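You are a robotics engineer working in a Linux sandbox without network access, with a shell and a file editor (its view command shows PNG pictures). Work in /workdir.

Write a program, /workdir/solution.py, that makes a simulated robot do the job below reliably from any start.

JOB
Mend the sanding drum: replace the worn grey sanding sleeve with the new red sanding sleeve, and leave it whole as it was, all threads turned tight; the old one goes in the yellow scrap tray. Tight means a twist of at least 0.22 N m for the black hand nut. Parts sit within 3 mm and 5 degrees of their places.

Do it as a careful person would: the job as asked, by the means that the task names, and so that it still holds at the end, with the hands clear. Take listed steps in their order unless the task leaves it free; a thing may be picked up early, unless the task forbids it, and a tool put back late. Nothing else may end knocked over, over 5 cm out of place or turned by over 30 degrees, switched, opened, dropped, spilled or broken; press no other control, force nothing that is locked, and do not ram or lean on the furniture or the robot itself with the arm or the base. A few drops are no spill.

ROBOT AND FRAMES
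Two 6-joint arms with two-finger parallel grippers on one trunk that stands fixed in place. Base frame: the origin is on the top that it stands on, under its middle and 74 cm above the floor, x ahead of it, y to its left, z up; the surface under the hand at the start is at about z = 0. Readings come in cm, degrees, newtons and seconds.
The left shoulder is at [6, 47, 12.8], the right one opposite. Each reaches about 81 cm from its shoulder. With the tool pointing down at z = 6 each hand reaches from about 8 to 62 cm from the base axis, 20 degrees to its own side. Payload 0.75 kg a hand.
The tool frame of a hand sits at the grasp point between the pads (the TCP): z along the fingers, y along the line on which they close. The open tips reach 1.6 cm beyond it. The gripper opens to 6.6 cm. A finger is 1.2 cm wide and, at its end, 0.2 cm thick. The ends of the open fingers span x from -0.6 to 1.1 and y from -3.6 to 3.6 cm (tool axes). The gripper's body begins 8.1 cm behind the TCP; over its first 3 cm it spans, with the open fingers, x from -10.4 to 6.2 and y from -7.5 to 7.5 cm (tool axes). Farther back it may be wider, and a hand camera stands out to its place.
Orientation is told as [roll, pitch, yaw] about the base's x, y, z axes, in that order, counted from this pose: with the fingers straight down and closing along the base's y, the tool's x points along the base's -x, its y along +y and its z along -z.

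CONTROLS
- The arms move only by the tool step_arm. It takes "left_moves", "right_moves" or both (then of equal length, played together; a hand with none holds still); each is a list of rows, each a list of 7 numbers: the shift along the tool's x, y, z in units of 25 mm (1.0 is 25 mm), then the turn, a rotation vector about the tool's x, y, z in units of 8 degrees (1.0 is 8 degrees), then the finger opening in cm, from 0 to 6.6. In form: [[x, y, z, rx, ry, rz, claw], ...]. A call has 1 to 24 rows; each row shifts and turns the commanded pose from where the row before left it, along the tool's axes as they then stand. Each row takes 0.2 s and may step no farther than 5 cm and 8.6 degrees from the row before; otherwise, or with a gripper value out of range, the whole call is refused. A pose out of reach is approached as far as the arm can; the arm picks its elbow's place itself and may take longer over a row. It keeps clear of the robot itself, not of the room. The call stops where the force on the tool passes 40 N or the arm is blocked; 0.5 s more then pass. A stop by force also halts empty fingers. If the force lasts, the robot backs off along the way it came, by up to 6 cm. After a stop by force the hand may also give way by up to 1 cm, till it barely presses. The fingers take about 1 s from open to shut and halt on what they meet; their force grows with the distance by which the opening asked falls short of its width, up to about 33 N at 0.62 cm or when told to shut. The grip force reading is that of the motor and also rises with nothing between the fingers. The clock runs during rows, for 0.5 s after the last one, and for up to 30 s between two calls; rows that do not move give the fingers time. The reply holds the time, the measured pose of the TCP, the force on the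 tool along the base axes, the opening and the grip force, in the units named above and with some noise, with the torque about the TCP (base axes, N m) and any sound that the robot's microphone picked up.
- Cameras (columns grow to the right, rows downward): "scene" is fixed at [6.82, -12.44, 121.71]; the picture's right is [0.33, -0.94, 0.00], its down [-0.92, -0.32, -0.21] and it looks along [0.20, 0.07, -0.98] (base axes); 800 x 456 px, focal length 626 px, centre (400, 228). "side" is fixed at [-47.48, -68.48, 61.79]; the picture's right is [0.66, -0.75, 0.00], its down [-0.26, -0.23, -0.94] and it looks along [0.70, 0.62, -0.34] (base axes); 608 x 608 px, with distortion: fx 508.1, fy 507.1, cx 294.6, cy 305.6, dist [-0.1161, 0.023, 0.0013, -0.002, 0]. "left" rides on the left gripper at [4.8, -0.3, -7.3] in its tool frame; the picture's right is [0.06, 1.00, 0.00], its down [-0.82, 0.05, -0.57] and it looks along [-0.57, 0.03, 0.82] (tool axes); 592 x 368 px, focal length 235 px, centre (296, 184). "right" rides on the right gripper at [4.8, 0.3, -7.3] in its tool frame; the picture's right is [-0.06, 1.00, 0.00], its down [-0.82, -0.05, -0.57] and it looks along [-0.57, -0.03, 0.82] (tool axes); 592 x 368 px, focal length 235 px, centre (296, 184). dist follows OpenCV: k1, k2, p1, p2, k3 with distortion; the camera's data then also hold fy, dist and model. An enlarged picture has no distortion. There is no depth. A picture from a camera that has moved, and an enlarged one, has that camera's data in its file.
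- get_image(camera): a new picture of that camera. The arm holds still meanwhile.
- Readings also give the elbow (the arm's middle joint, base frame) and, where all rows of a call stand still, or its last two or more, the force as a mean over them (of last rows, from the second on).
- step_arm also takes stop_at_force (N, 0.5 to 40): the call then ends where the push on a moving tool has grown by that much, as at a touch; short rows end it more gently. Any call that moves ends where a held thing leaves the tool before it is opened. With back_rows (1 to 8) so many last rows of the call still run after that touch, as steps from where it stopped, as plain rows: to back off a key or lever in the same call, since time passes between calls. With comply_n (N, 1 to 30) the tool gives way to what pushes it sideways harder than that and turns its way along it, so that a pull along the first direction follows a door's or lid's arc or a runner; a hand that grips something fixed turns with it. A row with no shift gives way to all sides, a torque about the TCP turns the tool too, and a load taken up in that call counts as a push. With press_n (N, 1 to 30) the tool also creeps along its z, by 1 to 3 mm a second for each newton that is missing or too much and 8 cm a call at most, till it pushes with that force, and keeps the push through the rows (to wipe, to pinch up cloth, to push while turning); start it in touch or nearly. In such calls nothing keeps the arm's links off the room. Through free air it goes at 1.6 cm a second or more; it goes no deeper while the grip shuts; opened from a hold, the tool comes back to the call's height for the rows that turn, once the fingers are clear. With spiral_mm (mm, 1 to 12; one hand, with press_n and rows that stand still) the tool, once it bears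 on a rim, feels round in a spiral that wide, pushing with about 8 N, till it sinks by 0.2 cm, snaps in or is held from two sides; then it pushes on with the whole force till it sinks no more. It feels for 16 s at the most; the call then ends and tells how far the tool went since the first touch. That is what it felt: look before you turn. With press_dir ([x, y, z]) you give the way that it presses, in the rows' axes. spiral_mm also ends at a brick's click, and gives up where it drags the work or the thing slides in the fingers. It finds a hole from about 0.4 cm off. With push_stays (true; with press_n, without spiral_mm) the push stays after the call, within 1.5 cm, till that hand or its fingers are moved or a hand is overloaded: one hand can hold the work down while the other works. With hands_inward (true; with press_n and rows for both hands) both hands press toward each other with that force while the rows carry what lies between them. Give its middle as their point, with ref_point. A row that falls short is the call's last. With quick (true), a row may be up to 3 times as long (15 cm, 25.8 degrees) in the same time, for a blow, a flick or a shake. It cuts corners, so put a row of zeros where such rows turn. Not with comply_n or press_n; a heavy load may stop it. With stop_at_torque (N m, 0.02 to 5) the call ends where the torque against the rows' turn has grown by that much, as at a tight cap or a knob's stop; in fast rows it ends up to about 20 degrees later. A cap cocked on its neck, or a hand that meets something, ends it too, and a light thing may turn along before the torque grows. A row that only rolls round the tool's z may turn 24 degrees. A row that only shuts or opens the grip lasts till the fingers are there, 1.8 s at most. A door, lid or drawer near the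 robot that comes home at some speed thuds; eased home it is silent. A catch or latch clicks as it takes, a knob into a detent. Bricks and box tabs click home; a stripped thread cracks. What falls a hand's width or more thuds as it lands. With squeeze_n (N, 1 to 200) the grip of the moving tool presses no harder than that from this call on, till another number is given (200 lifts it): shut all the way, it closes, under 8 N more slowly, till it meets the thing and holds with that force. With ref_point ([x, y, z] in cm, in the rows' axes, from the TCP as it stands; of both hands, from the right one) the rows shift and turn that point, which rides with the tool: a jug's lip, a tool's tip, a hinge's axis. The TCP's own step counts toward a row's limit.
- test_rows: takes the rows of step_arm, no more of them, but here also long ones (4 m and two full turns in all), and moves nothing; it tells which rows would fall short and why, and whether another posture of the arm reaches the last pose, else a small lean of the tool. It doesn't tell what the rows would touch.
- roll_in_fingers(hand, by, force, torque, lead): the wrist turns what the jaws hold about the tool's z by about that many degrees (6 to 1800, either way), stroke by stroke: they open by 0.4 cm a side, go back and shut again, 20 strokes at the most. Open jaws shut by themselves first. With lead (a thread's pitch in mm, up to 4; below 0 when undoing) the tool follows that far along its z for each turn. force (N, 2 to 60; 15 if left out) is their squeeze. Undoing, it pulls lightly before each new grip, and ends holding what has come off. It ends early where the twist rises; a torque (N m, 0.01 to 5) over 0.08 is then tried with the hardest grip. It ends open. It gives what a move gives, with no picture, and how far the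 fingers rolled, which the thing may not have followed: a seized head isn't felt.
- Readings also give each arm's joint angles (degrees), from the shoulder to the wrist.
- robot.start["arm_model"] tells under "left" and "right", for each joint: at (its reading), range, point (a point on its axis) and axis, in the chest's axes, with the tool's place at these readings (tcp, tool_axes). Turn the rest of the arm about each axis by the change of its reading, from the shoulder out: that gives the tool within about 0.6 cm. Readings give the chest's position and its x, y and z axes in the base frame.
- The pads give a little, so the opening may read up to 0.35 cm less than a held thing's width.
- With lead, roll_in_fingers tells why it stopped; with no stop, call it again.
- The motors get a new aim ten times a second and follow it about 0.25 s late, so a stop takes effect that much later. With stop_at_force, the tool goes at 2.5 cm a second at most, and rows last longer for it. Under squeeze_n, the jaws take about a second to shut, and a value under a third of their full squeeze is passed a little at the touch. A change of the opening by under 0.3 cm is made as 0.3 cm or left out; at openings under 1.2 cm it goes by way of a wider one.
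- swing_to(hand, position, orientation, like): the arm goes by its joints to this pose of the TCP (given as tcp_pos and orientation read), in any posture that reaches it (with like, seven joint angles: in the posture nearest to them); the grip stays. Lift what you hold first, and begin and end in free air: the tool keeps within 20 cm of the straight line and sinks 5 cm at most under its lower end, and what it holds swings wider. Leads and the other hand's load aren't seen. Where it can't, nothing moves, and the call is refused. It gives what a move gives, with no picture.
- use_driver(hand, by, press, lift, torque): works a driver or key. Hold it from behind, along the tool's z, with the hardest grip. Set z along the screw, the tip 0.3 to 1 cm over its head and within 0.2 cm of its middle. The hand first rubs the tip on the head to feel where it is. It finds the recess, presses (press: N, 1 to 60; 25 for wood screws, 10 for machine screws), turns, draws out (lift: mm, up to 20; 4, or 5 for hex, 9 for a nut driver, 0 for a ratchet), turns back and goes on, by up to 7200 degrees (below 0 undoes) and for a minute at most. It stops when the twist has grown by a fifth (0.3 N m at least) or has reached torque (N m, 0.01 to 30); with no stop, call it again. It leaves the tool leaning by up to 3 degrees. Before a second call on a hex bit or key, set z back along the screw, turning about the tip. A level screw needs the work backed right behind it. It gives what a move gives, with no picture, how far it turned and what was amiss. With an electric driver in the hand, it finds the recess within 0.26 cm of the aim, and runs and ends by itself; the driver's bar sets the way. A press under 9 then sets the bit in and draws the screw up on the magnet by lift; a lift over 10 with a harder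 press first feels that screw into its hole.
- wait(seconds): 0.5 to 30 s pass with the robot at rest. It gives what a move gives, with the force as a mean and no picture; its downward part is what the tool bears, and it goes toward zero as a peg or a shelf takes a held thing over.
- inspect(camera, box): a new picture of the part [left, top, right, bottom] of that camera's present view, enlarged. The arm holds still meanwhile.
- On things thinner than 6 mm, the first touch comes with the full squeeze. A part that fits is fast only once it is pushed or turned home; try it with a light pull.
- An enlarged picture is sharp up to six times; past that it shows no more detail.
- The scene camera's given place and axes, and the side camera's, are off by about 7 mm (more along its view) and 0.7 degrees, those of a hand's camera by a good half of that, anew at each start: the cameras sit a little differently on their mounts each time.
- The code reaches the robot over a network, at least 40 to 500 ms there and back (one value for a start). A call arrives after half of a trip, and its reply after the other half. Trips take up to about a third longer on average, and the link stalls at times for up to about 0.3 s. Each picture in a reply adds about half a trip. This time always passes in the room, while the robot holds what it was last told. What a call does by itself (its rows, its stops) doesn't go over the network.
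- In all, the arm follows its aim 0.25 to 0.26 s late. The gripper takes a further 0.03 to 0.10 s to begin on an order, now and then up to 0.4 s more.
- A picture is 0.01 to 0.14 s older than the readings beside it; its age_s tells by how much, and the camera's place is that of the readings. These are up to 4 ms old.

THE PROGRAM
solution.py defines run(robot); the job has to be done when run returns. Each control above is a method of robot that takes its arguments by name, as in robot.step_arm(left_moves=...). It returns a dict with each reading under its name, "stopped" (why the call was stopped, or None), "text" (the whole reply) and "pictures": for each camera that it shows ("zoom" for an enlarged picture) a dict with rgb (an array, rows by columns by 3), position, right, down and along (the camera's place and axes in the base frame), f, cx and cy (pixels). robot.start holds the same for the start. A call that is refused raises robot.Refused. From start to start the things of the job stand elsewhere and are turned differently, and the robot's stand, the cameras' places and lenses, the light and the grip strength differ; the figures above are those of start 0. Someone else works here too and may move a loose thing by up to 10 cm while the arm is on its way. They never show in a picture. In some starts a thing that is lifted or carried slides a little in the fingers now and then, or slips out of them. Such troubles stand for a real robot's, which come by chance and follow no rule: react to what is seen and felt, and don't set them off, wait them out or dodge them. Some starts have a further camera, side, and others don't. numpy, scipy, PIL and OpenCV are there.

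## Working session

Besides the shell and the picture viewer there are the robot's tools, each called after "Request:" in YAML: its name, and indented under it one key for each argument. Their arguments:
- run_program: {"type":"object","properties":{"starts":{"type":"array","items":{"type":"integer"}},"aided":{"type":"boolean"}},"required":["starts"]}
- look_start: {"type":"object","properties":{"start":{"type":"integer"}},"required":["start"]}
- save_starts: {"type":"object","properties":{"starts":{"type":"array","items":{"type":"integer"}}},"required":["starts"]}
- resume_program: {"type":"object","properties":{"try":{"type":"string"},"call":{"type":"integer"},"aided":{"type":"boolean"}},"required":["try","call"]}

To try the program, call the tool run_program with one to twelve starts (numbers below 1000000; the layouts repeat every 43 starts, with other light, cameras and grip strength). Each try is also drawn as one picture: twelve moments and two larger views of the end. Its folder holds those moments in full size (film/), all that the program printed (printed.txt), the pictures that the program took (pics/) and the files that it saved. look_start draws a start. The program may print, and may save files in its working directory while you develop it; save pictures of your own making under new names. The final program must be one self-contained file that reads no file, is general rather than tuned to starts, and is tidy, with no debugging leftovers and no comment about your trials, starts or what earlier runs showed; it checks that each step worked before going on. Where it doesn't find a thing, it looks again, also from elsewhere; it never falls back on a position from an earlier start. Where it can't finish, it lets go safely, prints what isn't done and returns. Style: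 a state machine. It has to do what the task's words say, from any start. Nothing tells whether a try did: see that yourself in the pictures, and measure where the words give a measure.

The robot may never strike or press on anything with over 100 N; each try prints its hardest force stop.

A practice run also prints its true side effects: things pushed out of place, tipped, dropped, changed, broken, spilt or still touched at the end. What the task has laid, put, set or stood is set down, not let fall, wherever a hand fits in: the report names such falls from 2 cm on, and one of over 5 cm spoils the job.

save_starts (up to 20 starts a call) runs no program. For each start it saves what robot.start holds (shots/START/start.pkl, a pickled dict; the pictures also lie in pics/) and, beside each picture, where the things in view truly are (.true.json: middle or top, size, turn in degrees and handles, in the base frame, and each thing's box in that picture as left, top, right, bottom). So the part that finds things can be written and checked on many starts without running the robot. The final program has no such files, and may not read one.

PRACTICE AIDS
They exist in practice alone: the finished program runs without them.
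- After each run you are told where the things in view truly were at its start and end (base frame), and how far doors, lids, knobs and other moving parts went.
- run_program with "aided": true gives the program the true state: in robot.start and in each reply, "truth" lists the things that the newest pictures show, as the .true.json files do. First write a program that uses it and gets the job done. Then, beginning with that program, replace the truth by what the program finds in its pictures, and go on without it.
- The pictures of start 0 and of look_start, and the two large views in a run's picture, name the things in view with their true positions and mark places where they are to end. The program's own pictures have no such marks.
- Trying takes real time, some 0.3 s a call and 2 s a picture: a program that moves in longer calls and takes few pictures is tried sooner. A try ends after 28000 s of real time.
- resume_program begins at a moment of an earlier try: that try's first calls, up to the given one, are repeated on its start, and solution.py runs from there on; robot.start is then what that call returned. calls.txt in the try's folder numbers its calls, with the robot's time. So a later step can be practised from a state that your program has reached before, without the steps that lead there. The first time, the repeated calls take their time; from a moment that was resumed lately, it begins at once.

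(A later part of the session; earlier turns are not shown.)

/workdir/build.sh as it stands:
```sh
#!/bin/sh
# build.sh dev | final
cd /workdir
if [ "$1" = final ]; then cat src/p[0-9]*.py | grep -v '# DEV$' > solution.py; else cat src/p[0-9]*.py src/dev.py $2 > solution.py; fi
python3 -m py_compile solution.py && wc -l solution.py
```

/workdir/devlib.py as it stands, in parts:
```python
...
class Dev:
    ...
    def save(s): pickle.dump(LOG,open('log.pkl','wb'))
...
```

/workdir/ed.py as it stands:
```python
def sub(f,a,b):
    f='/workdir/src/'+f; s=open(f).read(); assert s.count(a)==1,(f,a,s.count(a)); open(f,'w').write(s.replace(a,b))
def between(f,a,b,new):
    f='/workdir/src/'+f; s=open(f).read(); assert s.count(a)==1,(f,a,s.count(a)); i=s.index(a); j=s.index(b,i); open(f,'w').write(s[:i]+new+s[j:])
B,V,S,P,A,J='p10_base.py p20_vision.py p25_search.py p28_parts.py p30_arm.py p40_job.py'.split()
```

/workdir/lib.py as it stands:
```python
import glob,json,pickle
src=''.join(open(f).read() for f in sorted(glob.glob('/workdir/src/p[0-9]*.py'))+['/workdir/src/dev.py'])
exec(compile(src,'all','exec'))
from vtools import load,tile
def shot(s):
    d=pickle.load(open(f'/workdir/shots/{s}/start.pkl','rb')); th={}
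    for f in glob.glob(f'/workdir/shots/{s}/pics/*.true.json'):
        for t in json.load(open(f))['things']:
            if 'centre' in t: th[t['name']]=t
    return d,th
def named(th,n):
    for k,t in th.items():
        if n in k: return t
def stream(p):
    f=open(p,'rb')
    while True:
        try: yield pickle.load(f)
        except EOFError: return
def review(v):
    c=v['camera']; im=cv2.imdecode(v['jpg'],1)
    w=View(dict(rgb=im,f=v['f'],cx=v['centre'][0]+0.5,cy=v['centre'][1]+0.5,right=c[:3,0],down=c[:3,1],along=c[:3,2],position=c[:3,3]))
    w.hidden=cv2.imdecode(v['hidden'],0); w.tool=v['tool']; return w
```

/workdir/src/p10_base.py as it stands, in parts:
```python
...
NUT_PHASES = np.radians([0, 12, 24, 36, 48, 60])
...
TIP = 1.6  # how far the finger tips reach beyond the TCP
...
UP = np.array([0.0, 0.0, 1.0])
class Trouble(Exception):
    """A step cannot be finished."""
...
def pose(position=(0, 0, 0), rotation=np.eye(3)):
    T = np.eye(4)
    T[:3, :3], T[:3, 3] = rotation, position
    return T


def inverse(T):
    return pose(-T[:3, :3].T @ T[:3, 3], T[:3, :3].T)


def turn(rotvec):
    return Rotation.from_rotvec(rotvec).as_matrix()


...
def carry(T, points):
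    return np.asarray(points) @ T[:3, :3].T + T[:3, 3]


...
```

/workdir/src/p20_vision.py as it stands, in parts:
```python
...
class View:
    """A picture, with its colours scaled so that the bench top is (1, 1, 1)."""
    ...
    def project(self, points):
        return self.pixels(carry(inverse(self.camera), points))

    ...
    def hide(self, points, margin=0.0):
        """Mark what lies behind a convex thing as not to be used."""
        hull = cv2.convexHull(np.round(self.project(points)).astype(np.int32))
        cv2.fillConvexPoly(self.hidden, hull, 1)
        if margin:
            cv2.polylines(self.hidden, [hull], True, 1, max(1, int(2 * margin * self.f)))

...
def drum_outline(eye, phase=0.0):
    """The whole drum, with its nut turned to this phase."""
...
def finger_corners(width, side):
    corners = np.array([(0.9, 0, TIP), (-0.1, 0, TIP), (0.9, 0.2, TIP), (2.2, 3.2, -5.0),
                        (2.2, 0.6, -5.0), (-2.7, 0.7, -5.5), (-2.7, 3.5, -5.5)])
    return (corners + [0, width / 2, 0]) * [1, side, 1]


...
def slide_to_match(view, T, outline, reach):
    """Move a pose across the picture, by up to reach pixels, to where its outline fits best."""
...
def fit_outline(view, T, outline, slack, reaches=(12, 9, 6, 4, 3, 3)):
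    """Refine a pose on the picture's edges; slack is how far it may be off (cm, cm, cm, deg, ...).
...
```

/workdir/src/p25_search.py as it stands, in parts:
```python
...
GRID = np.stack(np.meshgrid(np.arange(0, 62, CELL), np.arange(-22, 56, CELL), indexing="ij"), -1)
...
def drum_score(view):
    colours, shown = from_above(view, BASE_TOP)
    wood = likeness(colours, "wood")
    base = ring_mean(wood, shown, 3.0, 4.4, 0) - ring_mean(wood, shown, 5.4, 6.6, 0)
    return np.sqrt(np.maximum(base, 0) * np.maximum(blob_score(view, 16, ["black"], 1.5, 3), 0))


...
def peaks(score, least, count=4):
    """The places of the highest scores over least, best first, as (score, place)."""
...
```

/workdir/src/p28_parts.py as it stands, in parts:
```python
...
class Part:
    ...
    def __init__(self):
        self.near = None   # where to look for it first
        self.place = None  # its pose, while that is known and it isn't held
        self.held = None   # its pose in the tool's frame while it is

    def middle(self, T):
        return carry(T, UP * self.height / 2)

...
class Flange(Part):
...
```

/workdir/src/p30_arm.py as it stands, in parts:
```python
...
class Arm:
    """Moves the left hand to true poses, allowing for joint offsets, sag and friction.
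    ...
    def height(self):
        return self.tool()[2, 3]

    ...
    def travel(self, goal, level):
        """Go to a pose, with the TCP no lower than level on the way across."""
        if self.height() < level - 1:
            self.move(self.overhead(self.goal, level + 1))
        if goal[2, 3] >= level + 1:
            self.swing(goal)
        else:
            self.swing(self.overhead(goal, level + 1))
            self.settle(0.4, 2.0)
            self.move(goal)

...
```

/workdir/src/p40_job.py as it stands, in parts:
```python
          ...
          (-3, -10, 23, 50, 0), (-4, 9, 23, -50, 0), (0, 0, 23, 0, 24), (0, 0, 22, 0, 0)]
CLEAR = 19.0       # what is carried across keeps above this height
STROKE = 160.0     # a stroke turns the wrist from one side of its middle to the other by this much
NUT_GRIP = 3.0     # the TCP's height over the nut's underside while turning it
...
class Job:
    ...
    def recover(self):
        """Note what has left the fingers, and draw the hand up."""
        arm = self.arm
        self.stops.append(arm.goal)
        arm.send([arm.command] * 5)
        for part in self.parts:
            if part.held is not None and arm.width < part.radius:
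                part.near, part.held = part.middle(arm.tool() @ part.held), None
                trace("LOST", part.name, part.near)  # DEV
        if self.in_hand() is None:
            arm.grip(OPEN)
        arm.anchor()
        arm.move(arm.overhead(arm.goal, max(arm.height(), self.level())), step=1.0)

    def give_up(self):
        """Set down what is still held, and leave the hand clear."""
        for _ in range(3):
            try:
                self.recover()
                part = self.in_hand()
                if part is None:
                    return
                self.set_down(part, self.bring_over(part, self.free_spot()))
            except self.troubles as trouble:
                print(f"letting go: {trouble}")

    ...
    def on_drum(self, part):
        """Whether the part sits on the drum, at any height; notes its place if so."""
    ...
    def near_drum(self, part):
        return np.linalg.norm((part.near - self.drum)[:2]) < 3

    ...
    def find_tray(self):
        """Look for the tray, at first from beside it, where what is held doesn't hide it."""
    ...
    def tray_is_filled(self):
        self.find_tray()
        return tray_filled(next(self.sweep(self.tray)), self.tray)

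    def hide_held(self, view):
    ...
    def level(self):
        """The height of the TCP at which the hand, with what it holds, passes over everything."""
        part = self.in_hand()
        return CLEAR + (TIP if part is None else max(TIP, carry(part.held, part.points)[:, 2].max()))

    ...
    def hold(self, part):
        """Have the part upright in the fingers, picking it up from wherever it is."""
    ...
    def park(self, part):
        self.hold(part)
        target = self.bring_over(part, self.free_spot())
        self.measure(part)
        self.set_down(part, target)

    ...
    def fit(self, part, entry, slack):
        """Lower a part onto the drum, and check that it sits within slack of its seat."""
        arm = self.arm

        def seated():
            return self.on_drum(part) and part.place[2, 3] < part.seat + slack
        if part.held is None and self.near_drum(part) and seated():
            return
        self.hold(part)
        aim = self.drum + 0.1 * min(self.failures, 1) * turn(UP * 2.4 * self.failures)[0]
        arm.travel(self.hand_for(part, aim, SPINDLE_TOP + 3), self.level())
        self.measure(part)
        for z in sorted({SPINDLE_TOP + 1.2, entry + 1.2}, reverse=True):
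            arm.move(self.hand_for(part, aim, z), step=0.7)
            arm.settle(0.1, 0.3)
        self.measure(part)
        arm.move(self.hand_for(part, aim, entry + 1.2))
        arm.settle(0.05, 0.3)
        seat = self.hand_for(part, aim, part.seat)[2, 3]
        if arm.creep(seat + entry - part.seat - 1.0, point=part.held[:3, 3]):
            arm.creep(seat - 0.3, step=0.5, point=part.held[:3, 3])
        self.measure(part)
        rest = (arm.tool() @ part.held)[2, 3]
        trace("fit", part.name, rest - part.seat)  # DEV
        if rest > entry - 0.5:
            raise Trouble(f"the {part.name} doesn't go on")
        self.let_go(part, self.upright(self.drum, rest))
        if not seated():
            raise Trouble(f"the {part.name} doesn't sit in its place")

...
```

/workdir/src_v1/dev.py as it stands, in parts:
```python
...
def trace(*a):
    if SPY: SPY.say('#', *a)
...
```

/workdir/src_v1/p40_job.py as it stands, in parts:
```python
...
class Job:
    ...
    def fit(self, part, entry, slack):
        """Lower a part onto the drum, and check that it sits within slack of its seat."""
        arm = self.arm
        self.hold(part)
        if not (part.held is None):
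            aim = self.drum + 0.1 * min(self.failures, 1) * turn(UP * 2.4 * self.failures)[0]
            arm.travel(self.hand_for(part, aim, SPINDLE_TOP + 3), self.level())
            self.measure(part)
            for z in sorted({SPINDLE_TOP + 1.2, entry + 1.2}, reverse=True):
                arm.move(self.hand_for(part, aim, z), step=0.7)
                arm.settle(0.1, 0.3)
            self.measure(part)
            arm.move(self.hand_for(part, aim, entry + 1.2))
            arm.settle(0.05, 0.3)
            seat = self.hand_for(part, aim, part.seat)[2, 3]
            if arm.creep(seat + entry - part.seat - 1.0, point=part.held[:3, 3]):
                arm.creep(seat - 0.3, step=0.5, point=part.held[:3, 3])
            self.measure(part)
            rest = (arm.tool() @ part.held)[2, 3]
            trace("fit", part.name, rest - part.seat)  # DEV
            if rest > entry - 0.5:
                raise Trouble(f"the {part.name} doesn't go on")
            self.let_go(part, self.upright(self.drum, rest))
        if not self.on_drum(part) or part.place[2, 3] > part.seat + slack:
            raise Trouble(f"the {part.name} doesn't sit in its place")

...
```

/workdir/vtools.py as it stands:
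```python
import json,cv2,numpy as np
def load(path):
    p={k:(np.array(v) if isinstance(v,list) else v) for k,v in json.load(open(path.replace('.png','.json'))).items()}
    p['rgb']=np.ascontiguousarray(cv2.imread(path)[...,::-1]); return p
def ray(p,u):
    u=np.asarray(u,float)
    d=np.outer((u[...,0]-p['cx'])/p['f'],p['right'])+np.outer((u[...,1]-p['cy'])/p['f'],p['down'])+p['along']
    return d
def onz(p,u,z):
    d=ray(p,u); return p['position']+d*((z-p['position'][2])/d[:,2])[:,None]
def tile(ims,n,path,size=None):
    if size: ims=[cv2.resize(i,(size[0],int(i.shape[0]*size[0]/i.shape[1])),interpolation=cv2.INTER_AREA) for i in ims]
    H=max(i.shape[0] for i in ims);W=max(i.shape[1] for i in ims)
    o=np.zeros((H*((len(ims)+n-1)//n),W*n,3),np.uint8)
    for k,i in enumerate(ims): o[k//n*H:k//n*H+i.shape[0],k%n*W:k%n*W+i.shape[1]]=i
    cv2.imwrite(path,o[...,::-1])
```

```bash
cd /workdir && n=$(grep -n "doesn't go on" runs/021_start29/trace.txt | head -1 | cut -d: -f1); sed -n "$((n-24)),$((n))p" runs/021_start29/trace.txt | grep "^#" | cut -c1-150; python3 - <<'E'
from lib import *
from PIL import Image
ims={0:[],180:[]}
for s in (31,37,38):
    got={0:0,180:0}
    for v in stream(f'runs/021_start{s}/views.pkl'):
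        if v.get('part')!='flange' or not v['tag'].startswith('held'): continue
        t=named(v['truth'],'flange'); k=0 if t['tilt']<90 else 180
        if got[k]: continue
        got[k]=1; w=review(v); c=w.project(Flange().middle(v['T'])).astype(int)
        ims[k].append(np.clip(w.rgb[max(0,c[1]-150):max(0,c[1]-150)+300,c[0]-180:c[0]+180]*1.5,0,255).astype(np.uint8))
Image.fromarray(np.vstack([np.hstack(ims[0]),np.hstack(ims[180])])).save('viz/a.png')
E
```

```text
# creep 17.89/2/0.4
# creep 17.64/3/0.7
# creep 17.61/1/0.8
# creep 17.52/3/0.7
# creep 17.44/2/0.6
# creep 17.38/3/0.8
# creep 17.25/3/0.7
# creep 17.00/2/0.5
# creep 16.72/1/0.2
# creep 16.66/3/0.4
# creep 16.47/13/1.3
# held 0.80 [-0.01  0.    0.  ] [0.01 0.96] flange [35.28 13.27 15.39] 1.0 | true [35.8, 14.4, 15.3] 0 
# fit flange 2.6906148575701163
# TROUBLE fit_flange the flange doesn't go on
```

View /workdir/viz/a.png

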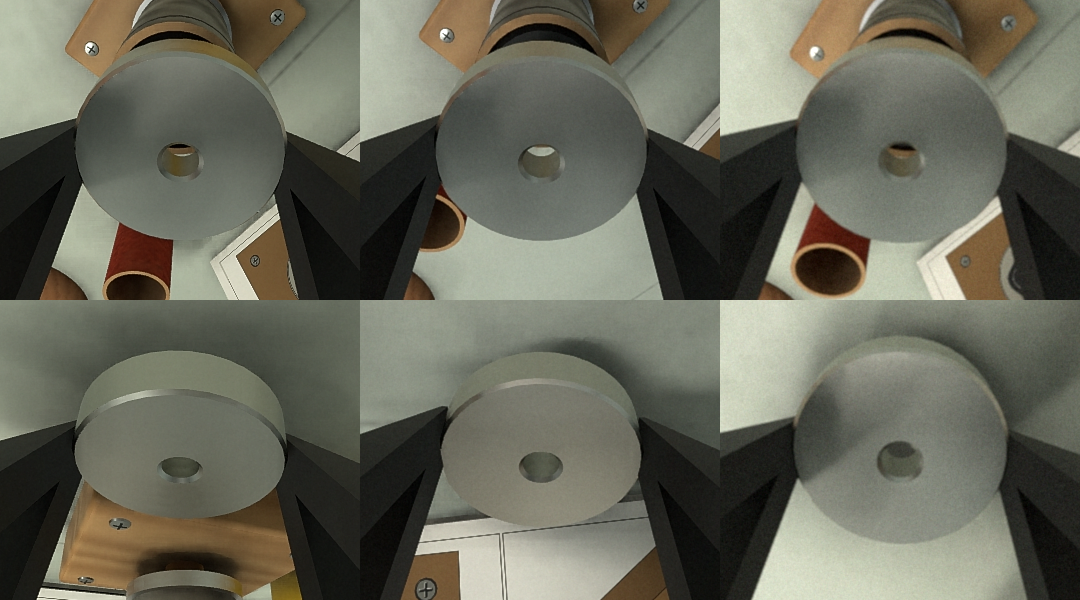

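```bash
cd /workdir && python3 - <<'E'
from ed import *
sub(J,'''CLEAR = 19.0       # what is carried across keeps above this height
''','''CLEAR = 19.0       # the empty fingers pass over the whole drum above this height
CARRY = 16.3       # and what they carry passes over the bare spindle above this one
''')
sub(J,'''        return CLEAR + (TIP if part is None else max(TIP, carry(part.held, part.points)[:, 2].max()))''',
'''        if part is None:
            return CLEAR + TIP
        return CARRY + max(TIP, carry(part.held, part.points)[:, 2].max())''')
sub(A,"        if self.height() < level - 1:\n","        if self.height() < level:\n")
sub(J,'''        self.hold(part)
        self.find_tray()
''','''        self.find_tray()
        self.hold(part)
''')
sub(J,'''        arm = self.arm

        def seated():
            return self.on_drum(part) and part.place[2, 3] < part.seat + slack
        if part.held is None and self.near_drum(part) and seated():
            return
        self.hold(part)
        aim = self.drum + 0.1 * min(self.failures, 1) * turn(UP * 2.4 * self.failures)[0]
''','''        arm = self.arm
        self.hold(part)
        aim = self.drum + 0.1 * (part.misses > 1) * turn(UP * 2.4 * part.misses)[0]
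''')
sub(J,'''            raise Trouble(f"the {part.name} doesn't go on")
''','''            part.misses += 1
            raise Trouble(f"the {part.name} doesn't go on")
''')
sub(J,"        if not seated():\n","        if not self.on_drum(part) or part.place[2, 3] > part.seat + slack:\n")
sub(P,'''        self.held = None   # its pose in the tool's frame while it is
''','''        self.held = None   # its pose in the tool's frame while it is
        self.misses = 0    # how often it wouldn't go on the drum
''')
E
grep -n "travel(" src/p40_job.py; ./build.sh dev
```

```text
85:            arm.travel(pose(arm.chain.shoulder * [1, 1, 0] + [25, 0, 32], DOWN), 30)
204:            arm.travel(pose(place, hand_down(bearing + yaw, lean)), z - 1)
241:            self.arm.travel(self.vantage(place, 7), self.level())
246:        self.arm.travel(self.vantage(self.drum, 4, 22), self.level())
285:        arm.travel(self.vantage(T[:3, 3] + aside, 7), self.level())
409:        arm.travel(shifted(T, UP * rise), self.level())
459:        arm.travel(shifted(T, UP * 6), self.level())
482:        self.arm.travel(shifted(target, UP * 5.5) @ inverse(part.held), self.level())
536:        arm.travel(self.hand_for(part, aim, SPINDLE_TOP + 3), self.level())
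560:        self.arm.travel(shifted(T, UP * 3.2), self.level())
1524 solution.py
```

Request:
run_program:
  starts: [100,101,102,103,104,105,106,107,108,109,110,111]
  aided: true

```text
start 100: the program ran to its end; ended at 716 s after 433 calls; force stops 0; side effects: none; picture: runs/022_start100/film.png
truly, at the start (base frame, cm): new red sanding sleeve middle [36.5, 3.1, 3.8], turned 96.0 degrees; aluminium drum flange middle [35.8, 14.7, 12.7], turned -90.0 degrees; black hand nut middle [35.8, 14.7, 15.0], turned -90.0 degrees; worn grey sanding sleeve middle [35.8, 14.7, 8.4], turned -90.0 degrees; yellow scrap tray top [24.9, 31.5, 0.4], turned -103.0 degrees; yellow scrap tray middle [24.9, 31.5, 1.8], turned -103.0 degrees; leaflet middle [59.2, -44.8, 13.3], turned -90.0 degrees; leaflet middle [54.4, 16.0, 13.3], turned -83.0 degrees; cork backing block middle [26.8, -21.8, 1.5], turned -90.0 degrees; turned cherry bowl middle [39.8, -16.3, 2.8], turned -90.0 degrees
truly, at the end (base frame, cm): new red sanding sleeve middle [35.9, 14.6, 8.3], turned 104.0 degrees; aluminium drum flange middle [35.9, 14.7, 12.7], turned -86.0 degrees; black hand nut middle [35.8, 14.7, 14.9], turned 141.0 degrees; worn grey sanding sleeve middle [25.0, 31.5, 4.2], turned -83.0 degrees; yellow scrap tray top [25.0, 31.5, 0.4], turned -103.0 degrees; yellow scrap tray middle [25.0, 31.5, 1.8], turned -103.0 degrees; leaflet middle [59.2, -44.8, 13.3], turned -90.0 degrees; leaflet middle [54.4, 16.0, 13.3], turned -83.0 degrees; cork backing block middle [26.8, -21.8, 1.5], turned -90.0 degrees; turned cherry bowl middle [39.8, -16.3, 2.8], turned -90.0 degrees
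The drum has its new sleeve, the nut is tight and the old sleeve is in the tray.

start 101: the program ran to its end; ended at 861 s after 439 calls; force stops 0; side effects: none; picture: runs/022_start101/film.png
truly, at the start (base frame, cm): new red sanding sleeve middle [21.7, 0.9, 3.8], turned 160.0 degrees; aluminium drum flange middle [40.8, 14.7, 12.7], turned -90.0 degrees; black hand nut middle [40.8, 14.7, 15.0], turned -90.0 degrees; worn grey sanding sleeve middle [40.8, 14.7, 8.4], turned -90.0 degrees; yellow scrap tray top [38.1, 29.8, 0.4], turned -72.0 degrees; yellow scrap tray middle [38.1, 29.8, 1.8], turned -72.0 degrees; cork backing block middle [31.8, -21.8, 1.5], turned -90.0 degrees; leaflet middle [64.2, -44.8, 13.3], turned -90.0 degrees; leaflet middle [59.6, 16.3, 13.3], turned -90.0 degrees
truly, at the end (base frame, cm): new red sanding sleeve middle [40.9, 14.7, 8.4], turned -175.0 degrees; aluminium drum flange middle [40.9, 14.7, 12.7], turned -84.0 degrees; black hand nut middle [40.8, 14.7, 14.9], turned 154.0 degrees; worn grey sanding sleeve middle [38.1, 29.9, 4.2], turned -74.0 degrees; yellow scrap tray top [38.1, 29.8, 0.4], turned -72.0 degrees; yellow scrap tray middle [38.1, 29.8, 1.8], turned -72.0 degrees; leaflet middle [59.6, 16.3, 13.3], turned -90.0 degrees; cork backing block middle [31.8, -21.8, 1.5], turned -90.0 degrees; leaflet middle [64.2, -44.8, 13.3], turned -90.0 degrees
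The drum has its new sleeve, the nut is tight and the old sleeve is in the tray.

start 102: the program ran to its end; ended at 775 s after 575 calls; force stops 0; side effects: none; picture: runs/022_start102/film.png
truly, at the start (base frame, cm): new red sanding sleeve middle [16.5, 7.5, 3.8], turned -155.0 degrees; aluminium drum flange middle [30.8, 14.7, 12.7], turned -90.0 degrees; black hand nut middle [30.8, 14.7, 15.0], turned -90.0 degrees; worn grey sanding sleeve middle [30.8, 14.7, 8.4], turned -90.0 degrees; yellow scrap tray top [17.7, 27.7, 0.4], turned -104.0 degrees; leaflet middle [47.4, 27.3, 13.3], turned -87.0 degrees; leaflet middle [54.2, -44.8, 13.3], turned -90.0 degrees; yellow scrap tray middle [17.7, 27.7, 1.8], turned -104.0 degrees; cork backing block middle [21.8, -21.8, 1.5], turned -90.0 degrees; turned cherry bowl middle [34.8, -16.3, 2.8], turned -90.0 degrees
truly, at the end (base frame, cm): rubber drum core middle [30.8, 14.7, 8.4], turned -90.0 degrees; new red sanding sleeve middle [30.9, 14.7, 8.4], turned -133.0 degrees; aluminium drum flange middle [28.2, 47.3, 2.4], turned -63.0 degrees; black hand nut middle [8.8, 14.3, 1.7], turned 154.0 degrees; worn grey sanding sleeve middle [18.5, 26.6, 4.2], turned -97.0 degrees; yellow scrap tray top [17.7, 27.7, 0.4], turned -104.0 degrees; leaflet middle [54.2, -44.8, 13.3], turned -90.0 degrees; yellow scrap tray middle [17.7, 27.7, 1.8], turned -104.0 degrees; cork backing block middle [21.8, -21.8, 1.5], turned -90.0 degrees; turned cherry bowl middle [34.8, -16.3, 2.8], turned -90.0 degrees; leaflet middle [47.4, 27.3, 13.3], turned -87.0 degrees
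fit_flange: the arm stopped: stopped in row 9 (left hand): the held thing left the tool; the commanded pose is now the measured one
fit_flange: the flange isn't in sight
fit_flange: the flange isn't in sight
fit_flange: the flange isn't in sight
fit_flange: the flange isn't in sight
fit_flange: the flange isn't in sight
Not done: fit flange, fit nut, screw nut down, tighten nut, inspect work

start 103: the program ran to its end; ended at 731 s after 413 calls; force stops 0; side effects: none; picture: runs/022_start103/film.png
truly, at the start (base frame, cm): new red sanding sleeve middle [13.9, 10.4, 3.8], turned 15.0 degrees; aluminium drum flange middle [30.8, 19.7, 12.7], turned -90.0 degrees; black hand nut middle [30.8, 19.7, 15.0], turned -90.0 degrees; worn grey sanding sleeve middle [30.8, 19.7, 8.4], turned -90.0 degrees; yellow scrap tray top [22.7, 34.9, 0.4], turned -69.0 degrees; yellow scrap tray middle [22.7, 34.9, 1.8], turned -69.0 degrees; leaflet middle [54.2, -39.8, 13.3], turned -90.0 degrees; leaflet middle [50.5, 22.7, 13.3], turned -94.0 degrees
truly, at the end (base frame, cm): new red sanding sleeve middle [30.8, 19.7, 8.4], turned 45.0 degrees; aluminium drum flange middle [30.9, 19.7, 12.7], turned -58.0 degrees; black hand nut middle [30.8, 19.7, 14.9], turned 166.0 degrees; worn grey sanding sleeve middle [24.3, 33.5, 4.2], turned -80.0 degrees; yellow scrap tray top [22.8, 34.8, 0.4], turned -69.0 degrees; yellow scrap tray middle [22.8, 34.8, 1.8], turned -69.0 degrees; leaflet middle [50.5, 22.7, 13.3], turned -94.0 degrees; leaflet middle [54.2, -39.8, 13.3], turned -90.0 degrees
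fit_nut: the nut isn't as it was
The drum has its new sleeve, the nut is tight and the old sleeve is in the tray.

start 104: the program ran to its end; ended at 842 s after 440 calls; force stops 0; side effects: none; picture: runs/022_start104/film.png
truly, at the start (base frame, cm): new red sanding sleeve middle [23.3, 2.0, 3.8], turned 50.0 degrees; aluminium drum flange middle [30.8, 14.7, 12.7], turned -90.0 degrees; black hand nut middle [30.8, 14.7, 15.0], turned -90.0 degrees; worn grey sanding sleeve middle [30.8, 14.7, 8.4], turned -90.0 degrees; yellow scrap tray top [32.8, 29.0, 0.4], turned -101.0 degrees; yellow scrap tray middle [32.8, 29.0, 1.8], turned -101.0 degrees; leaflet middle [54.2, -44.8, 13.3], turned -90.0 degrees; leaflet middle [52.8, 21.2, 13.3], turned -88.0 degrees; cork backing block middle [21.8, -21.8, 1.5], turned -90.0 degrees; turned cherry bowl middle [34.8, -16.3, 2.8], turned -90.0 degrees
truly, at the end (base frame, cm): new red sanding sleeve middle [30.9, 14.6, 8.3], turned 66.0 degrees; aluminium drum flange middle [30.9, 14.7, 12.7], turned -88.0 degrees; black hand nut middle [30.8, 14.7, 14.9], turned 151.0 degrees; worn grey sanding sleeve middle [32.7, 29.1, 4.2], turned -72.0 degrees; yellow scrap tray middle [32.8, 29.0, 1.8], turned -101.0 degrees; leaflet middle [54.2, -44.8, 13.3], turned -90.0 degrees; leaflet middle [52.8, 21.2, 13.3], turned -88.0 degrees; cork backing block middle [21.8, -21.8, 1.5], turned -90.0 degrees; turned cherry bowl middle [34.8, -16.3, 2.8], turned -90.0 degrees
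The drum has its new sleeve, the nut is tight and the old sleeve is in the tray.

start 105: the program ran to its end; ended at 733 s after 431 calls; force stops 0; side effects: none; picture: runs/022_start105/film.png
truly, at the start (base frame, cm): new red sanding sleeve middle [24.5, 2.0, 3.8], turned 16.0 degrees; aluminium drum flange middle [35.8, 14.7, 12.7], turned -90.0 degrees; black hand nut middle [35.8, 14.7, 15.0], turned -90.0 degrees; worn grey sanding sleeve middle [35.8, 14.7, 8.4], turned -90.0 degrees; yellow scrap tray top [28.8, 34.5, 0.4], turned -111.0 degrees; yellow scrap tray middle [28.8, 34.5, 1.8], turned -111.0 degrees; leaflet middle [51.7, 15.2, 13.3], turned -88.0 degrees; leaflet middle [59.2, -44.8, 13.3], turned -90.0 degrees; cork backing block middle [26.8, -21.8, 1.5], turned -90.0 degrees; turned cherry bowl middle [39.8, -16.3, 2.8], turned -90.0 degrees
truly, at the end (base frame, cm): new red sanding sleeve middle [35.9, 14.7, 8.3], turned 36.0 degrees; aluminium drum flange middle [35.9, 14.7, 12.7], turned -89.0 degrees; black hand nut middle [35.8, 14.7, 14.9], turned 129.0 degrees; worn grey sanding sleeve middle [29.0, 34.6, 4.2], turned -72.0 degrees; yellow scrap tray top [28.9, 34.5, 0.4], turned -111.0 degrees; yellow scrap tray middle [28.9, 34.5, 1.8], turned -111.0 degrees; leaflet middle [59.2, -44.8, 13.3], turned -90.0 degrees; leaflet middle [51.7, 15.2, 13.3], turned -88.0 degrees; cork backing block middle [26.8, -21.8, 1.5], turned -90.0 degrees; turned cherry bowl middle [39.8, -16.3, 2.8], turned -90.0 degrees
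The drum has its new sleeve, the nut is tight and the old sleeve is in the tray.

start 106: the program ran to its end; ended at 750 s after 428 calls; force stops 0; side effects: none; picture: runs/022_start106/film.png
truly, at the start (base frame, cm): new red sanding sleeve middle [17.0, -3.4, 3.8], turned -61.0 degrees; aluminium drum flange middle [30.8, 14.7, 12.7], turned -90.0 degrees; black hand nut middle [30.8, 14.7, 15.0], turned -90.0 degrees; worn grey sanding sleeve middle [30.8, 14.7, 8.4], turned -90.0 degrees; yellow scrap tray top [26.3, 34.5, 0.4], turned -66.0 degrees; leaflet middle [49.8, 28.6, 13.3], turned -85.0 degrees; leaflet middle [54.2, -44.8, 13.3], turned -90.0 degrees; yellow scrap tray middle [26.3, 34.5, 1.8], turned -66.0 degrees; cork backing block middle [21.8, -21.8, 1.5], turned -90.0 degrees; turned cherry bowl middle [34.8, -16.3, 2.8], turned -90.0 degrees
truly, at the end (base frame, cm): new red sanding sleeve middle [30.9, 14.7, 8.4], turned -37.0 degrees; aluminium drum flange middle [30.9, 14.7, 12.7], turned -89.0 degrees; black hand nut middle [30.8, 14.7, 14.9], turned 150.0 degrees; worn grey sanding sleeve middle [26.8, 34.5, 4.2], turned -69.0 degrees; yellow scrap tray top [26.3, 34.5, 0.4], turned -66.0 degrees; yellow scrap tray middle [26.3, 34.5, 1.8], turned -66.0 degrees; leaflet middle [49.8, 28.6, 13.3], turned -85.0 degrees; leaflet middle [54.2, -44.8, 13.3], turned -90.0 degrees; cork backing block middle [21.8, -21.8, 1.5], turned -90.0 degrees; turned cherry bowl middle [34.8, -16.3, 2.8], turned -90.0 degrees
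The drum has its new sleeve, the nut is tight and the old sleeve is in the tray.

start 107: the program ran to its end; ended at 764 s after 417 calls; force stops 0; side effects: none; picture: runs/022_start107/film.png
truly, at the start (base frame, cm): new red sanding sleeve middle [25.9, 5.9, 3.8], turned 69.0 degrees; aluminium drum flange middle [30.8, 19.7, 12.7], turned -90.0 degrees; black hand nut middle [30.8, 19.7, 15.0], turned -90.0 degrees; worn grey sanding sleeve middle [30.8, 19.7, 8.4], turned -90.0 degrees; yellow scrap tray top [23.7, 35.7, 0.4], turned -87.0 degrees; leaflet middle [50.9, 36.1, 13.3], turned -89.0 degrees; yellow scrap tray middle [23.7, 35.7, 1.8], turned -87.0 degrees; leaflet middle [54.2, -39.8, 13.3], turned -90.0 degrees; cork backing block middle [21.8, -16.8, 1.5], turned -90.0 degrees
truly, at the end (base frame, cm): new red sanding sleeve middle [30.9, 19.8, 8.4], turned 86.0 degrees; aluminium drum flange middle [30.9, 19.7, 12.7], turned -86.0 degrees; black hand nut middle [30.8, 19.7, 14.9], turned 155.0 degrees; worn grey sanding sleeve middle [25.9, 34.8, 4.2], turned -74.0 degrees; yellow scrap tray top [23.7, 35.7, 0.4], turned -87.0 degrees; yellow scrap tray middle [23.7, 35.7, 1.8], turned -87.0 degrees; leaflet middle [50.9, 36.1, 13.3], turned -89.0 degrees; leaflet middle [54.2, -39.8, 13.3], turned -90.0 degrees; cork backing block middle [21.8, -16.8, 1.5], turned -90.0 degrees
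The drum has its new sleeve, the nut is tight and the old sleeve is in the tray.

start 108: the program ran to its end; ended at 665 s after 425 calls; force stops 0; side effects: none; picture: runs/022_start108/film.png
truly, at the start (base frame, cm): new red sanding sleeve middle [28.3, 5.2, 3.8], turned -79.0 degrees; aluminium drum flange middle [30.8, 14.7, 12.7], turned -90.0 degrees; black hand nut middle [30.8, 14.7, 15.0], turned -90.0 degrees; worn grey sanding sleeve middle [30.8, 14.7, 8.4], turned -90.0 degrees; yellow scrap tray top [18.0, 26.5, 0.4], turned -73.0 degrees; leaflet middle [54.2, -44.8, 13.3], turned -90.0 degrees; yellow scrap tray middle [18.0, 26.5, 1.8], turned -73.0 degrees; leaflet middle [53.3, 19.9, 13.3], turned -92.0 degrees; cork backing block middle [21.8, -21.8, 1.5], turned -90.0 degrees; turned cherry bowl middle [34.8, -16.3, 2.8], turned -90.0 degrees
truly, at the end (base frame, cm): new red sanding sleeve middle [30.9, 14.7, 8.3], turned -68.0 degrees; aluminium drum flange middle [30.9, 14.7, 12.7], turned 91.0 degrees; black hand nut middle [30.8, 14.7, 14.9], turned 150.0 degrees; worn grey sanding sleeve middle [18.6, 26.4, 4.2], turned -97.0 degrees; yellow scrap tray top [18.1, 26.5, 0.4], turned -73.0 degrees; yellow scrap tray middle [18.1, 26.5, 1.8], turned -73.0 degrees; leaflet middle [54.2, -44.8, 13.3], turned -90.0 degrees; leaflet middle [53.3, 19.9, 13.3], turned -92.0 degrees; cork backing block middle [21.8, -21.8, 1.5], turned -90.0 degrees; turned cherry bowl middle [34.8, -16.3, 2.8], turned -90.0 degrees
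The drum has its new sleeve, the nut is tight and the old sleeve is in the tray.

start 109: the program ran to its end; ended at 866 s after 436 calls; force stops 0; side effects: none; picture: runs/022_start109/film.png
truly, at the start (base frame, cm): new red sanding sleeve middle [34.9, -1.0, 3.8], turned 124.0 degrees; aluminium drum flange middle [30.8, 14.7, 12.7], turned -90.0 degrees; black hand nut middle [30.8, 14.7, 15.0], turned -90.0 degrees; worn grey sanding sleeve middle [30.8, 14.7, 8.4], turned -90.0 degrees; yellow scrap tray top [30.4, 35.6, 0.4], turned -59.0 degrees; yellow scrap tray middle [30.4, 35.6, 1.8], turned -59.0 degrees; leaflet middle [54.2, -44.8, 13.3], turned -90.0 degrees; cork backing block middle [21.8, -21.8, 1.5], turned -90.0 degrees; turned cherry bowl middle [34.8, -16.3, 2.8], turned -90.0 degrees
truly, at the end (base frame, cm): new red sanding sleeve middle [30.9, 14.7, 8.3], turned 131.0 degrees; aluminium drum flange middle [30.9, 14.7, 12.7], turned -88.0 degrees; black hand nut middle [30.8, 14.7, 14.9], turned 155.0 degrees; worn grey sanding sleeve middle [30.4, 35.7, 4.2], turned -68.0 degrees; yellow scrap tray top [30.4, 35.6, 0.4], turned -59.0 degrees; yellow scrap tray middle [30.4, 35.6, 1.8], turned -59.0 degrees; leaflet middle [54.2, -44.8, 13.3], turned -90.0 degrees; cork backing block middle [21.8, -21.8, 1.5], turned -90.0 degrees; leaflet middle [54.7, 12.9, 13.3], turned -89.0 degrees; turned cherry bowl middle [34.8, -16.3, 2.8], turned -90.0 degrees
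fit_nut: the nut isn't as it was
The drum has its new sleeve, the nut is tight and the old sleeve is in the tray.

start 110: the program ran to its end; ended at 157 s after 93 calls; force stops 0; side effects: none; picture: runs/022_start110/film.png
truly, at the start (base frame, cm): new red sanding sleeve middle [43.7, 3.1, 3.8], turned -166.0 degrees; aluminium drum flange middle [35.8, 19.7, 12.7], turned -90.0 degrees; black hand nut middle [35.8, 19.7, 15.0], turned -90.0 degrees; worn grey sanding sleeve middle [35.8, 19.7, 8.4], turned -90.0 degrees; yellow scrap tray top [30.8, 39.3, 0.4], turned -80.0 degrees; yellow scrap tray middle [30.8, 39.3, 1.8], turned -80.0 degrees; leaflet middle [55.8, 34.8, 13.3], turned -93.0 degrees; leaflet middle [59.2, -39.8, 13.3], turned -90.0 degrees; cork backing block middle [26.8, -16.8, 1.5], turned -90.0 degrees
truly, at the end (base frame, cm): new red sanding sleeve middle [43.7, 3.1, 3.8], turned -166.0 degrees; aluminium drum flange middle [35.8, 19.7, 12.7], turned -90.0 degrees; black hand nut middle [35.8, 19.7, 15.0], turned -90.0 degrees; worn grey sanding sleeve middle [35.8, 19.7, 8.4], turned -90.0 degrees; yellow scrap tray top [30.8, 39.3, 0.4], turned -80.0 degrees; leaflet middle [55.8, 34.8, 13.3], turned -93.0 degrees; yellow scrap tray middle [30.8, 39.3, 1.8], turned -80.0 degrees; leaflet middle [59.2, -39.8, 13.3], turned -90.0 degrees; cork backing block middle [26.8, -16.8, 1.5], turned -90.0 degrees; turned cherry bowl middle [39.8, -11.3, 2.8], turned -90.0 degrees
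find_drum: what looked like the drum doesn't match it
find_drum: what looked like the drum doesn't match it
find_drum: what looked like the drum doesn't match it
find_drum: what looked like the drum doesn't match it
find_drum: what looked like the drum doesn't match it
find_drum: what looked like the drum doesn't match it
Not done: find drum, unscrew nut, park nut, park flange, scrap old sleeve, fit new sleeve, fit flange, fit nut, screw nut down, tighten nut, inspect work

start 111: the program ran to its end; ended at 753 s after 450 calls; force stops 0; side effects: none; picture: runs/022_start111/film.png
truly, at the start (base frame, cm): new red sanding sleeve middle [36.8, 7.8, 3.8], turned 155.0 degrees; aluminium drum flange middle [30.8, 14.7, 12.7], turned -90.0 degrees; black hand nut middle [30.8, 14.7, 15.0], turned -90.0 degrees; worn grey sanding sleeve middle [30.8, 14.7, 8.4], turned -90.0 degrees; yellow scrap tray top [17.2, 30.0, 0.4], turned -74.0 degrees; leaflet middle [54.2, -44.8, 13.3], turned -90.0 degrees; yellow scrap tray middle [17.2, 30.0, 1.8], turned -74.0 degrees; leaflet middle [52.9, 14.7, 13.3], turned -86.0 degrees; cork backing block middle [21.8, -21.8, 1.5], turned -90.0 degrees; turned cherry bowl middle [34.8, -16.3, 2.8], turned -90.0 degrees
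truly, at the end (base frame, cm): new red sanding sleeve middle [30.8, 14.6, 8.4], turned -57.0 degrees; aluminium drum flange middle [30.8, 14.6, 12.7], turned 104.0 degrees; black hand nut middle [30.8, 14.7, 14.9], turned 146.0 degrees; worn grey sanding sleeve middle [18.3, 28.1, 4.2], turned -95.0 degrees; yellow scrap tray top [17.2, 30.0, 0.4], turned -74.0 degrees; yellow scrap tray middle [17.2, 30.0, 1.8], turned -74.0 degrees; leaflet middle [54.2, -44.8, 13.3], turned -90.0 degrees; cork backing block middle [21.8, -21.8, 1.5], turned -90.0 degrees; leaflet middle [52.9, 14.7, 13.3], turned -86.0 degrees; turned cherry bowl middle [34.8, -16.3, 2.8], turned -90.0 degrees
fit_flange: the flange isn't as it was
The drum has its new sleeve, the nut is tight and the old sleeve is in the tray.
```

```bash
cd /workdir && head -34 runs/022_start110/trace.txt | cut -c1-150; grep -E "^# (cal|fingers|TROUBLE)" runs/022_start110/trace.txt | cut -c1-120 | head -20; ls runs/022_start110/pics | head -30
```

```text
# state find_drum
1 step_arm n18  t4.4 [35.8, 24.59, 27.96] [0.3, 0.6, -36.9] F[-8.0, 6.0, -6.9] Mz0.01 w6.59 g0.0 
2 step_arm n7  t6.6 [35.86, 24.41, 27.96] [-0.2, 0.1, -126.7] F[-3.3, 3.2, -3.2] Mz0.05 w6.59 g0.1 
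3 inspect {'camera': 'left', 'box': [152, 80, 440, 259]}
4 step_arm n12  t10.0 [35.88, 24.39, 27.97] [0.1, -0.1, 52.7] F[-4.4, 4.1, -4.0] Mz0.01 w6.59 g0.0 
5 inspect {'camera': 'left', 'box': [152, 80, 440, 259]}
6 step_arm n9  t12.9 [35.88, 24.37, 27.97] [0.0, 0.1, -77.0] F[-1.6, 1.1, -0.8] Mz0.03 w6.59 g0.1 
7 inspect {'camera': 'left', 'box': [152, 80, 440, 259]}
8 step_arm n5  t15.0 [35.91, 24.38, 27.96] [0.1, 0.1, -37.3] F[-0.7, 0.4, -0.3] Mz0.02 w6.59 g0.1 
9 inspect {'camera': 'left', 'box': [152, 80, 440, 259]}
# fingers 0.9666666666666667
10 inspect {'camera': 'left', 'box': [141, 17, 448, 207]}
# TROUBLE find_drum what looked like the drum doesn't match it
11 step_arm n5  t17.7 [35.91, 24.38, 27.95] [0.1, 0.1, -37.3] F[-1.3, 1.4, -0.6] Mz-0.02 w6.59 g0.0 
12 step_arm n3 {'squeeze_n': 200} t19.0 [35.91, 24.38, 27.94] [0.1, 0.1, -37.3] F[-1.6, 1.7, -1.2] Mz-0.01 w6.59 g0.1 
13 step_arm n3  t20.3 [35.91, 24.38, 27.94] [0.1, 0.1, -37.3] F[-1.3, 1.2, -1.5] Mz-0.02 w6.59 g0.0 
# state find_drum
14 step_arm n4  t21.9 [35.72, 24.51, 31.02] [0.1, 0.2, -37.3] F[-8.7, 7.1, -8.7] Mz0.03 w6.59 g0.0 
15 step_arm n20  t26.6 [31.14, 46.95, 31.76] [-0.3, 0.7, 0.2] F[7.2, -0.7, 5.8] Mz0.03 w6.59 g0.0 
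16 get_image {'camera': 'scene'}
17 step_arm n19  t31.6 [35.59, 24.67, 27.93] [-0.1, 0.4, -36.7] F[-7.6, 5.5, -6.2] Mz-0.03 w6.59 g0.1 
18 step_arm n7  t33.8 [35.69, 24.51, 28.02] [-0.1, 0.1, -126.6] F[-3.5, 2.6, -1.8] Mz0.04 w6.59 g0.1 
19 inspect {'camera': 'left', 'box': [162, 71, 440, 244]}
20 step_arm n12  t37.2 [35.76, 24.47, 27.97] [0.1, -0.2, 52.9] F[0.4, -0.5, 1.4] Mz-0.08 w6.59 g0.0 
21 inspect {'camera': 'left', 'box': [162, 71, 440, 244]}
22 step_arm n9  t40.1 [35.78, 24.42, 27.97] [0.0, 0.0, -76.7] F[1.5, -0.8, 2.2] Mz0.04 w6.59 g0.0 
23 inspect {'camera': 'left', 'box': [162, 71, 440, 244]}
24 step_arm n5  t42.2 [35.77, 24.43, 27.96] [0.1, 0.1, -36.8] F[0.5, 0.9, 0.3] Mz-0.04 w6.59 g0.1 
25 inspect {'camera': 'left', 'box': [162, 71, 440, 244]}
# fingers 1.0
26 inspect {'camera': 'left', 'box': [141, 18, 447, 208]}
# TROUBLE find_drum what looked like the drum doesn't match it
27 step_arm n5  t44.8 [35.77, 24.42, 27.99] [0.1, 0.1, -36.8] F[0.2, 1.7, 1.4] Mz-0.01 w6.59 g0.1 
28 step_arm n3 {'squeeze_n': 200} t46.2 [35.77, 24.42, 27.98] [0.1, 0.1, -36.9] F[0.5, 0.4, 1.2] Mz-0.04 w6.59 g0.1 
# fingers 0.9666666666666667
# TROUBLE find_drum what looked like the drum doesn't match it
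# fingers 1.0
# TROUBLE find_drum what looked like the drum doesn't match it
# fingers 1.0
# TROUBLE find_drum what looked like the drum doesn't match it
# fingers 1.0
# TROUBLE find_drum what looked like the drum doesn't match it
# fingers 1.0
# TROUBLE find_drum what looked like the drum doesn't match it
# fingers 1.0
# TROUBLE find_drum what looked like the drum doesn't match it
000_left.json
000_left.png
000_right.json
000_right.png
000_scene.json
000_scene.png
000_side.json
000_side.png
004_zoom.json
004_zoom.png
006_zoom.json
006_zoom.png
009_zoom.json
009_zoom.png
011_zoom.json
011_zoom.png
012_zoom.json
012_zoom.png
020_scene.json
020_scene.png
024_zoom.json
024_zoom.png
026_zoom.json
026_zoom.png
029_zoom.json
029_zoom.png
031_zoom.json
031_zoom.png
032_zoom.json
032_zoom.png
```

Request:
save_starts:
  starts: [110]

```text
shots/110: start.pkl, pics/000_scene.true.json, pics/000_right.true.json, pics/000_left.true.json, pics/000_side.true.json
```

```bash
cd /workdir && python3 - <<'E'
from lib import *
from PIL import Image
d,th=shot(110); v=View(d['pictures']['scene']); print(peaks(drum_score(v),0.05))
a=np.array(Image.open('runs/022_start110/pics/012_zoom.png').convert('RGB')); b=np.array(Image.open('runs/022_start110/pics/020_scene.png').convert('RGB'))
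c=np.zeros((456,1392,3),np.uint8); c[:a.shape[0],:a.shape[1]]=a; c[:,592:]=b; Image.fromarray(c).save('viz/a.png')
E
```

```text
[(np.float32(0.79405004), array([39., 22.,  0.])), (np.float32(0.24146457), array([47.4, 23.8,  0. ])), (np.float32(0.21926738), array([33.6, 21.6,  0. ])), (np.float32(0.12778254), array([54., 26.,  0.]))]
```

View /workdir/viz/a.png

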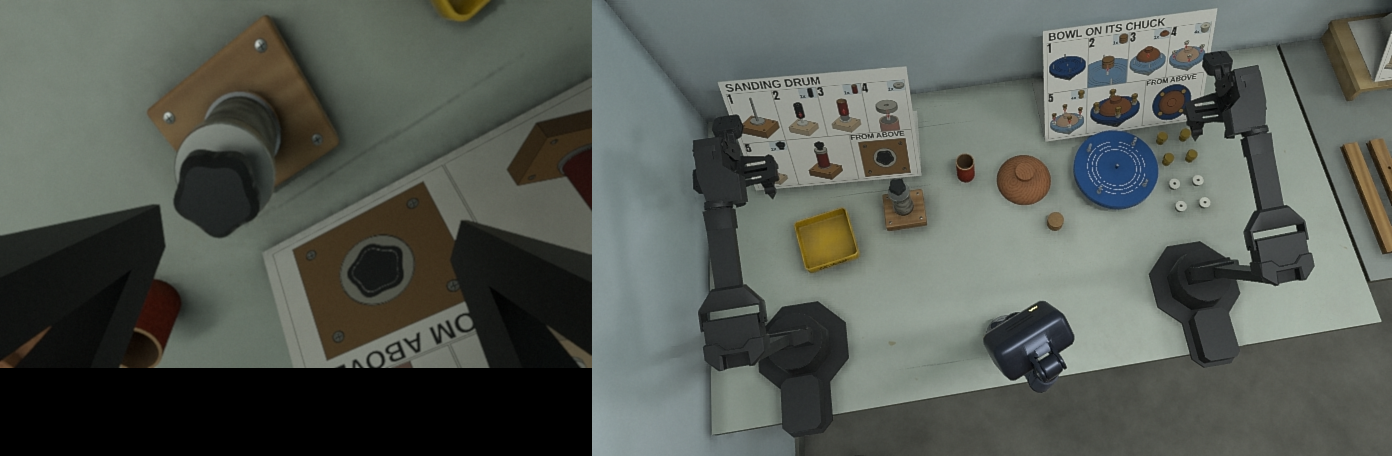

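```bash
cd /workdir && cat > t_first.py <<'E'
from lib import *
import time,re,sys
from multiprocessing import Pool
def first(d):
    f=sorted(glob.glob(d+'/pics/*_zoom.png'))[4]
    j=json.load(open(f[:-3]+'json')); j['rgb']=cv2.imread(f)[...,::-1]
    v=View(j); sh=shot(0)[0]
    class R: start=sh
    m=Arm(R).mount; tool=v.camera@inverse(m)
    for side in (-1,1): v.hide(carry(tool,finger_corners(6.6,side)),0.03)
    return v
def old(view,near):
    T=slide_to_match(view,pose(near),drum_outline,130); T=slide_to_match(view,T,drum_outline,30)
    return max([fit_outline(view,T,lambda eye:drum_outline(eye,p),[1,1,1,4,4,4]) for p in NUT_PHASES],key=lambda f:f[1])
def new(view,near):
    score=drum_score(view)*(np.linalg.norm(GRID-near[:2],axis=-1)<9)
    p=peaks(score,0.0,1); near=p[0][1]
    T=slide_to_match(view,pose(near),drum_outline,60); T=slide_to_match(view,T,drum_outline,30)
    return (*max([fit_outline(view,T,lambda eye:drum_outline(eye,p),[1,1,1,4,4,4]) for p in NUT_PHASES],key=lambda f:f[1]),p[0][0],near)
def one(d):
    cv2.setNumThreads(1)
    v=first(d); t=[l for l in open(d+'/trace.txt') if l.startswith('# cal')]
    c=np.array(re.findall(r'\[([^\[\]]*)\]',t[-1])[-1].split(),float) if t else np.array([35.8,19.7,0])
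    o=[old(v,c+3.5*np.array([np.cos(a),np.sin(a),0]))[1] for a in (0,1.57,3.14,4.7)]
    T,s,sc,near=new(v,c)
    return f"{d[5:]} old {np.round(o,2)} new {s:.2f} score {sc:.2f} off {np.linalg.norm((near-T[:3,3])[:2]):.1f}"
if __name__=='__main__':
    with Pool(8) as p: print('\n'.join(p.map(one,sorted(glob.glob('runs/019_*')+glob.glob('runs/022_*')))))
E
OMP_NUM_THREADS=1 OPENBLAS_NUM_THREADS=1 python3 t_first.py
```

```text
019_start28 old [0.6  0.47 0.44 0.57] new 0.83 score 0.71 off 0.8
019_start29 old [0.6  0.55 0.34 0.41] new 0.61 score 0.63 off 0.6
019_start30 old [0.6  0.6  0.37 0.5 ] new 0.83 score 0.65 off 0.6
019_start31 old [0.39 0.43 0.44 0.5 ] new 0.83 score 0.69 off 0.6
019_start32 old [0.61 0.56 0.38 0.56] new 0.83 score 0.70 off 0.3
019_start33 old [0.47 0.43 0.44 0.53] new 0.86 score 0.70 off 0.4
019_start35 old [0.47 0.56 0.4  0.38] new 0.85 score 0.66 off 0.5
019_start36 old [0.4  0.41 0.37 0.62] new 0.73 score 0.67 off 0.7
019_start37 old [0.84 0.49 0.28 0.37] new 0.85 score 0.67 off 0.4
019_start38 old [0.38 0.39 0.49 0.44] new 0.79 score 0.61 off 0.7
019_start39 old [0.38 0.38 0.55 0.46] new 0.45 score 0.61 off 1.1
022_start100 old [0.63 0.58 0.19 0.35] new 0.80 score 0.67 off 0.4
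022_start101 old [0.42 0.46 0.55 0.56] new 0.86 score 0.69 off 0.6
022_start102 old [0.59 0.51 0.39 0.39] new 0.80 score 0.68 off 0.6
022_start103 old [0.44 0.43 0.41 0.37] new 0.84 score 0.64 off 0.3
022_start104 old [0.52 0.5  0.45 0.52] new 0.83 score 0.67 off 0.6
022_start105 old [0.42 0.54 0.46 0.3 ] new 0.79 score 0.66 off 0.3
022_start106 old [0.38 0.42 0.36 0.75] new 0.80 score 0.63 off 0.7
022_start107 old [0.44 0.44 0.46 0.36] new 0.91 score 0.70 off 0.7
022_start108 old [0.55 0.51 0.42 0.54] new 0.86 score 0.65 off 0.8
022_start109 old [0.41 0.45 0.45 0.39] new 0.83 score 0.69 off 0.6
022_start110 old [0.39 0.49 0.4  0.43] new 0.80 score 0.61 off 0.7
022_start111 old [0.73 0.6  0.23 0.45] new 0.57 score 0.64 off 0.6
```

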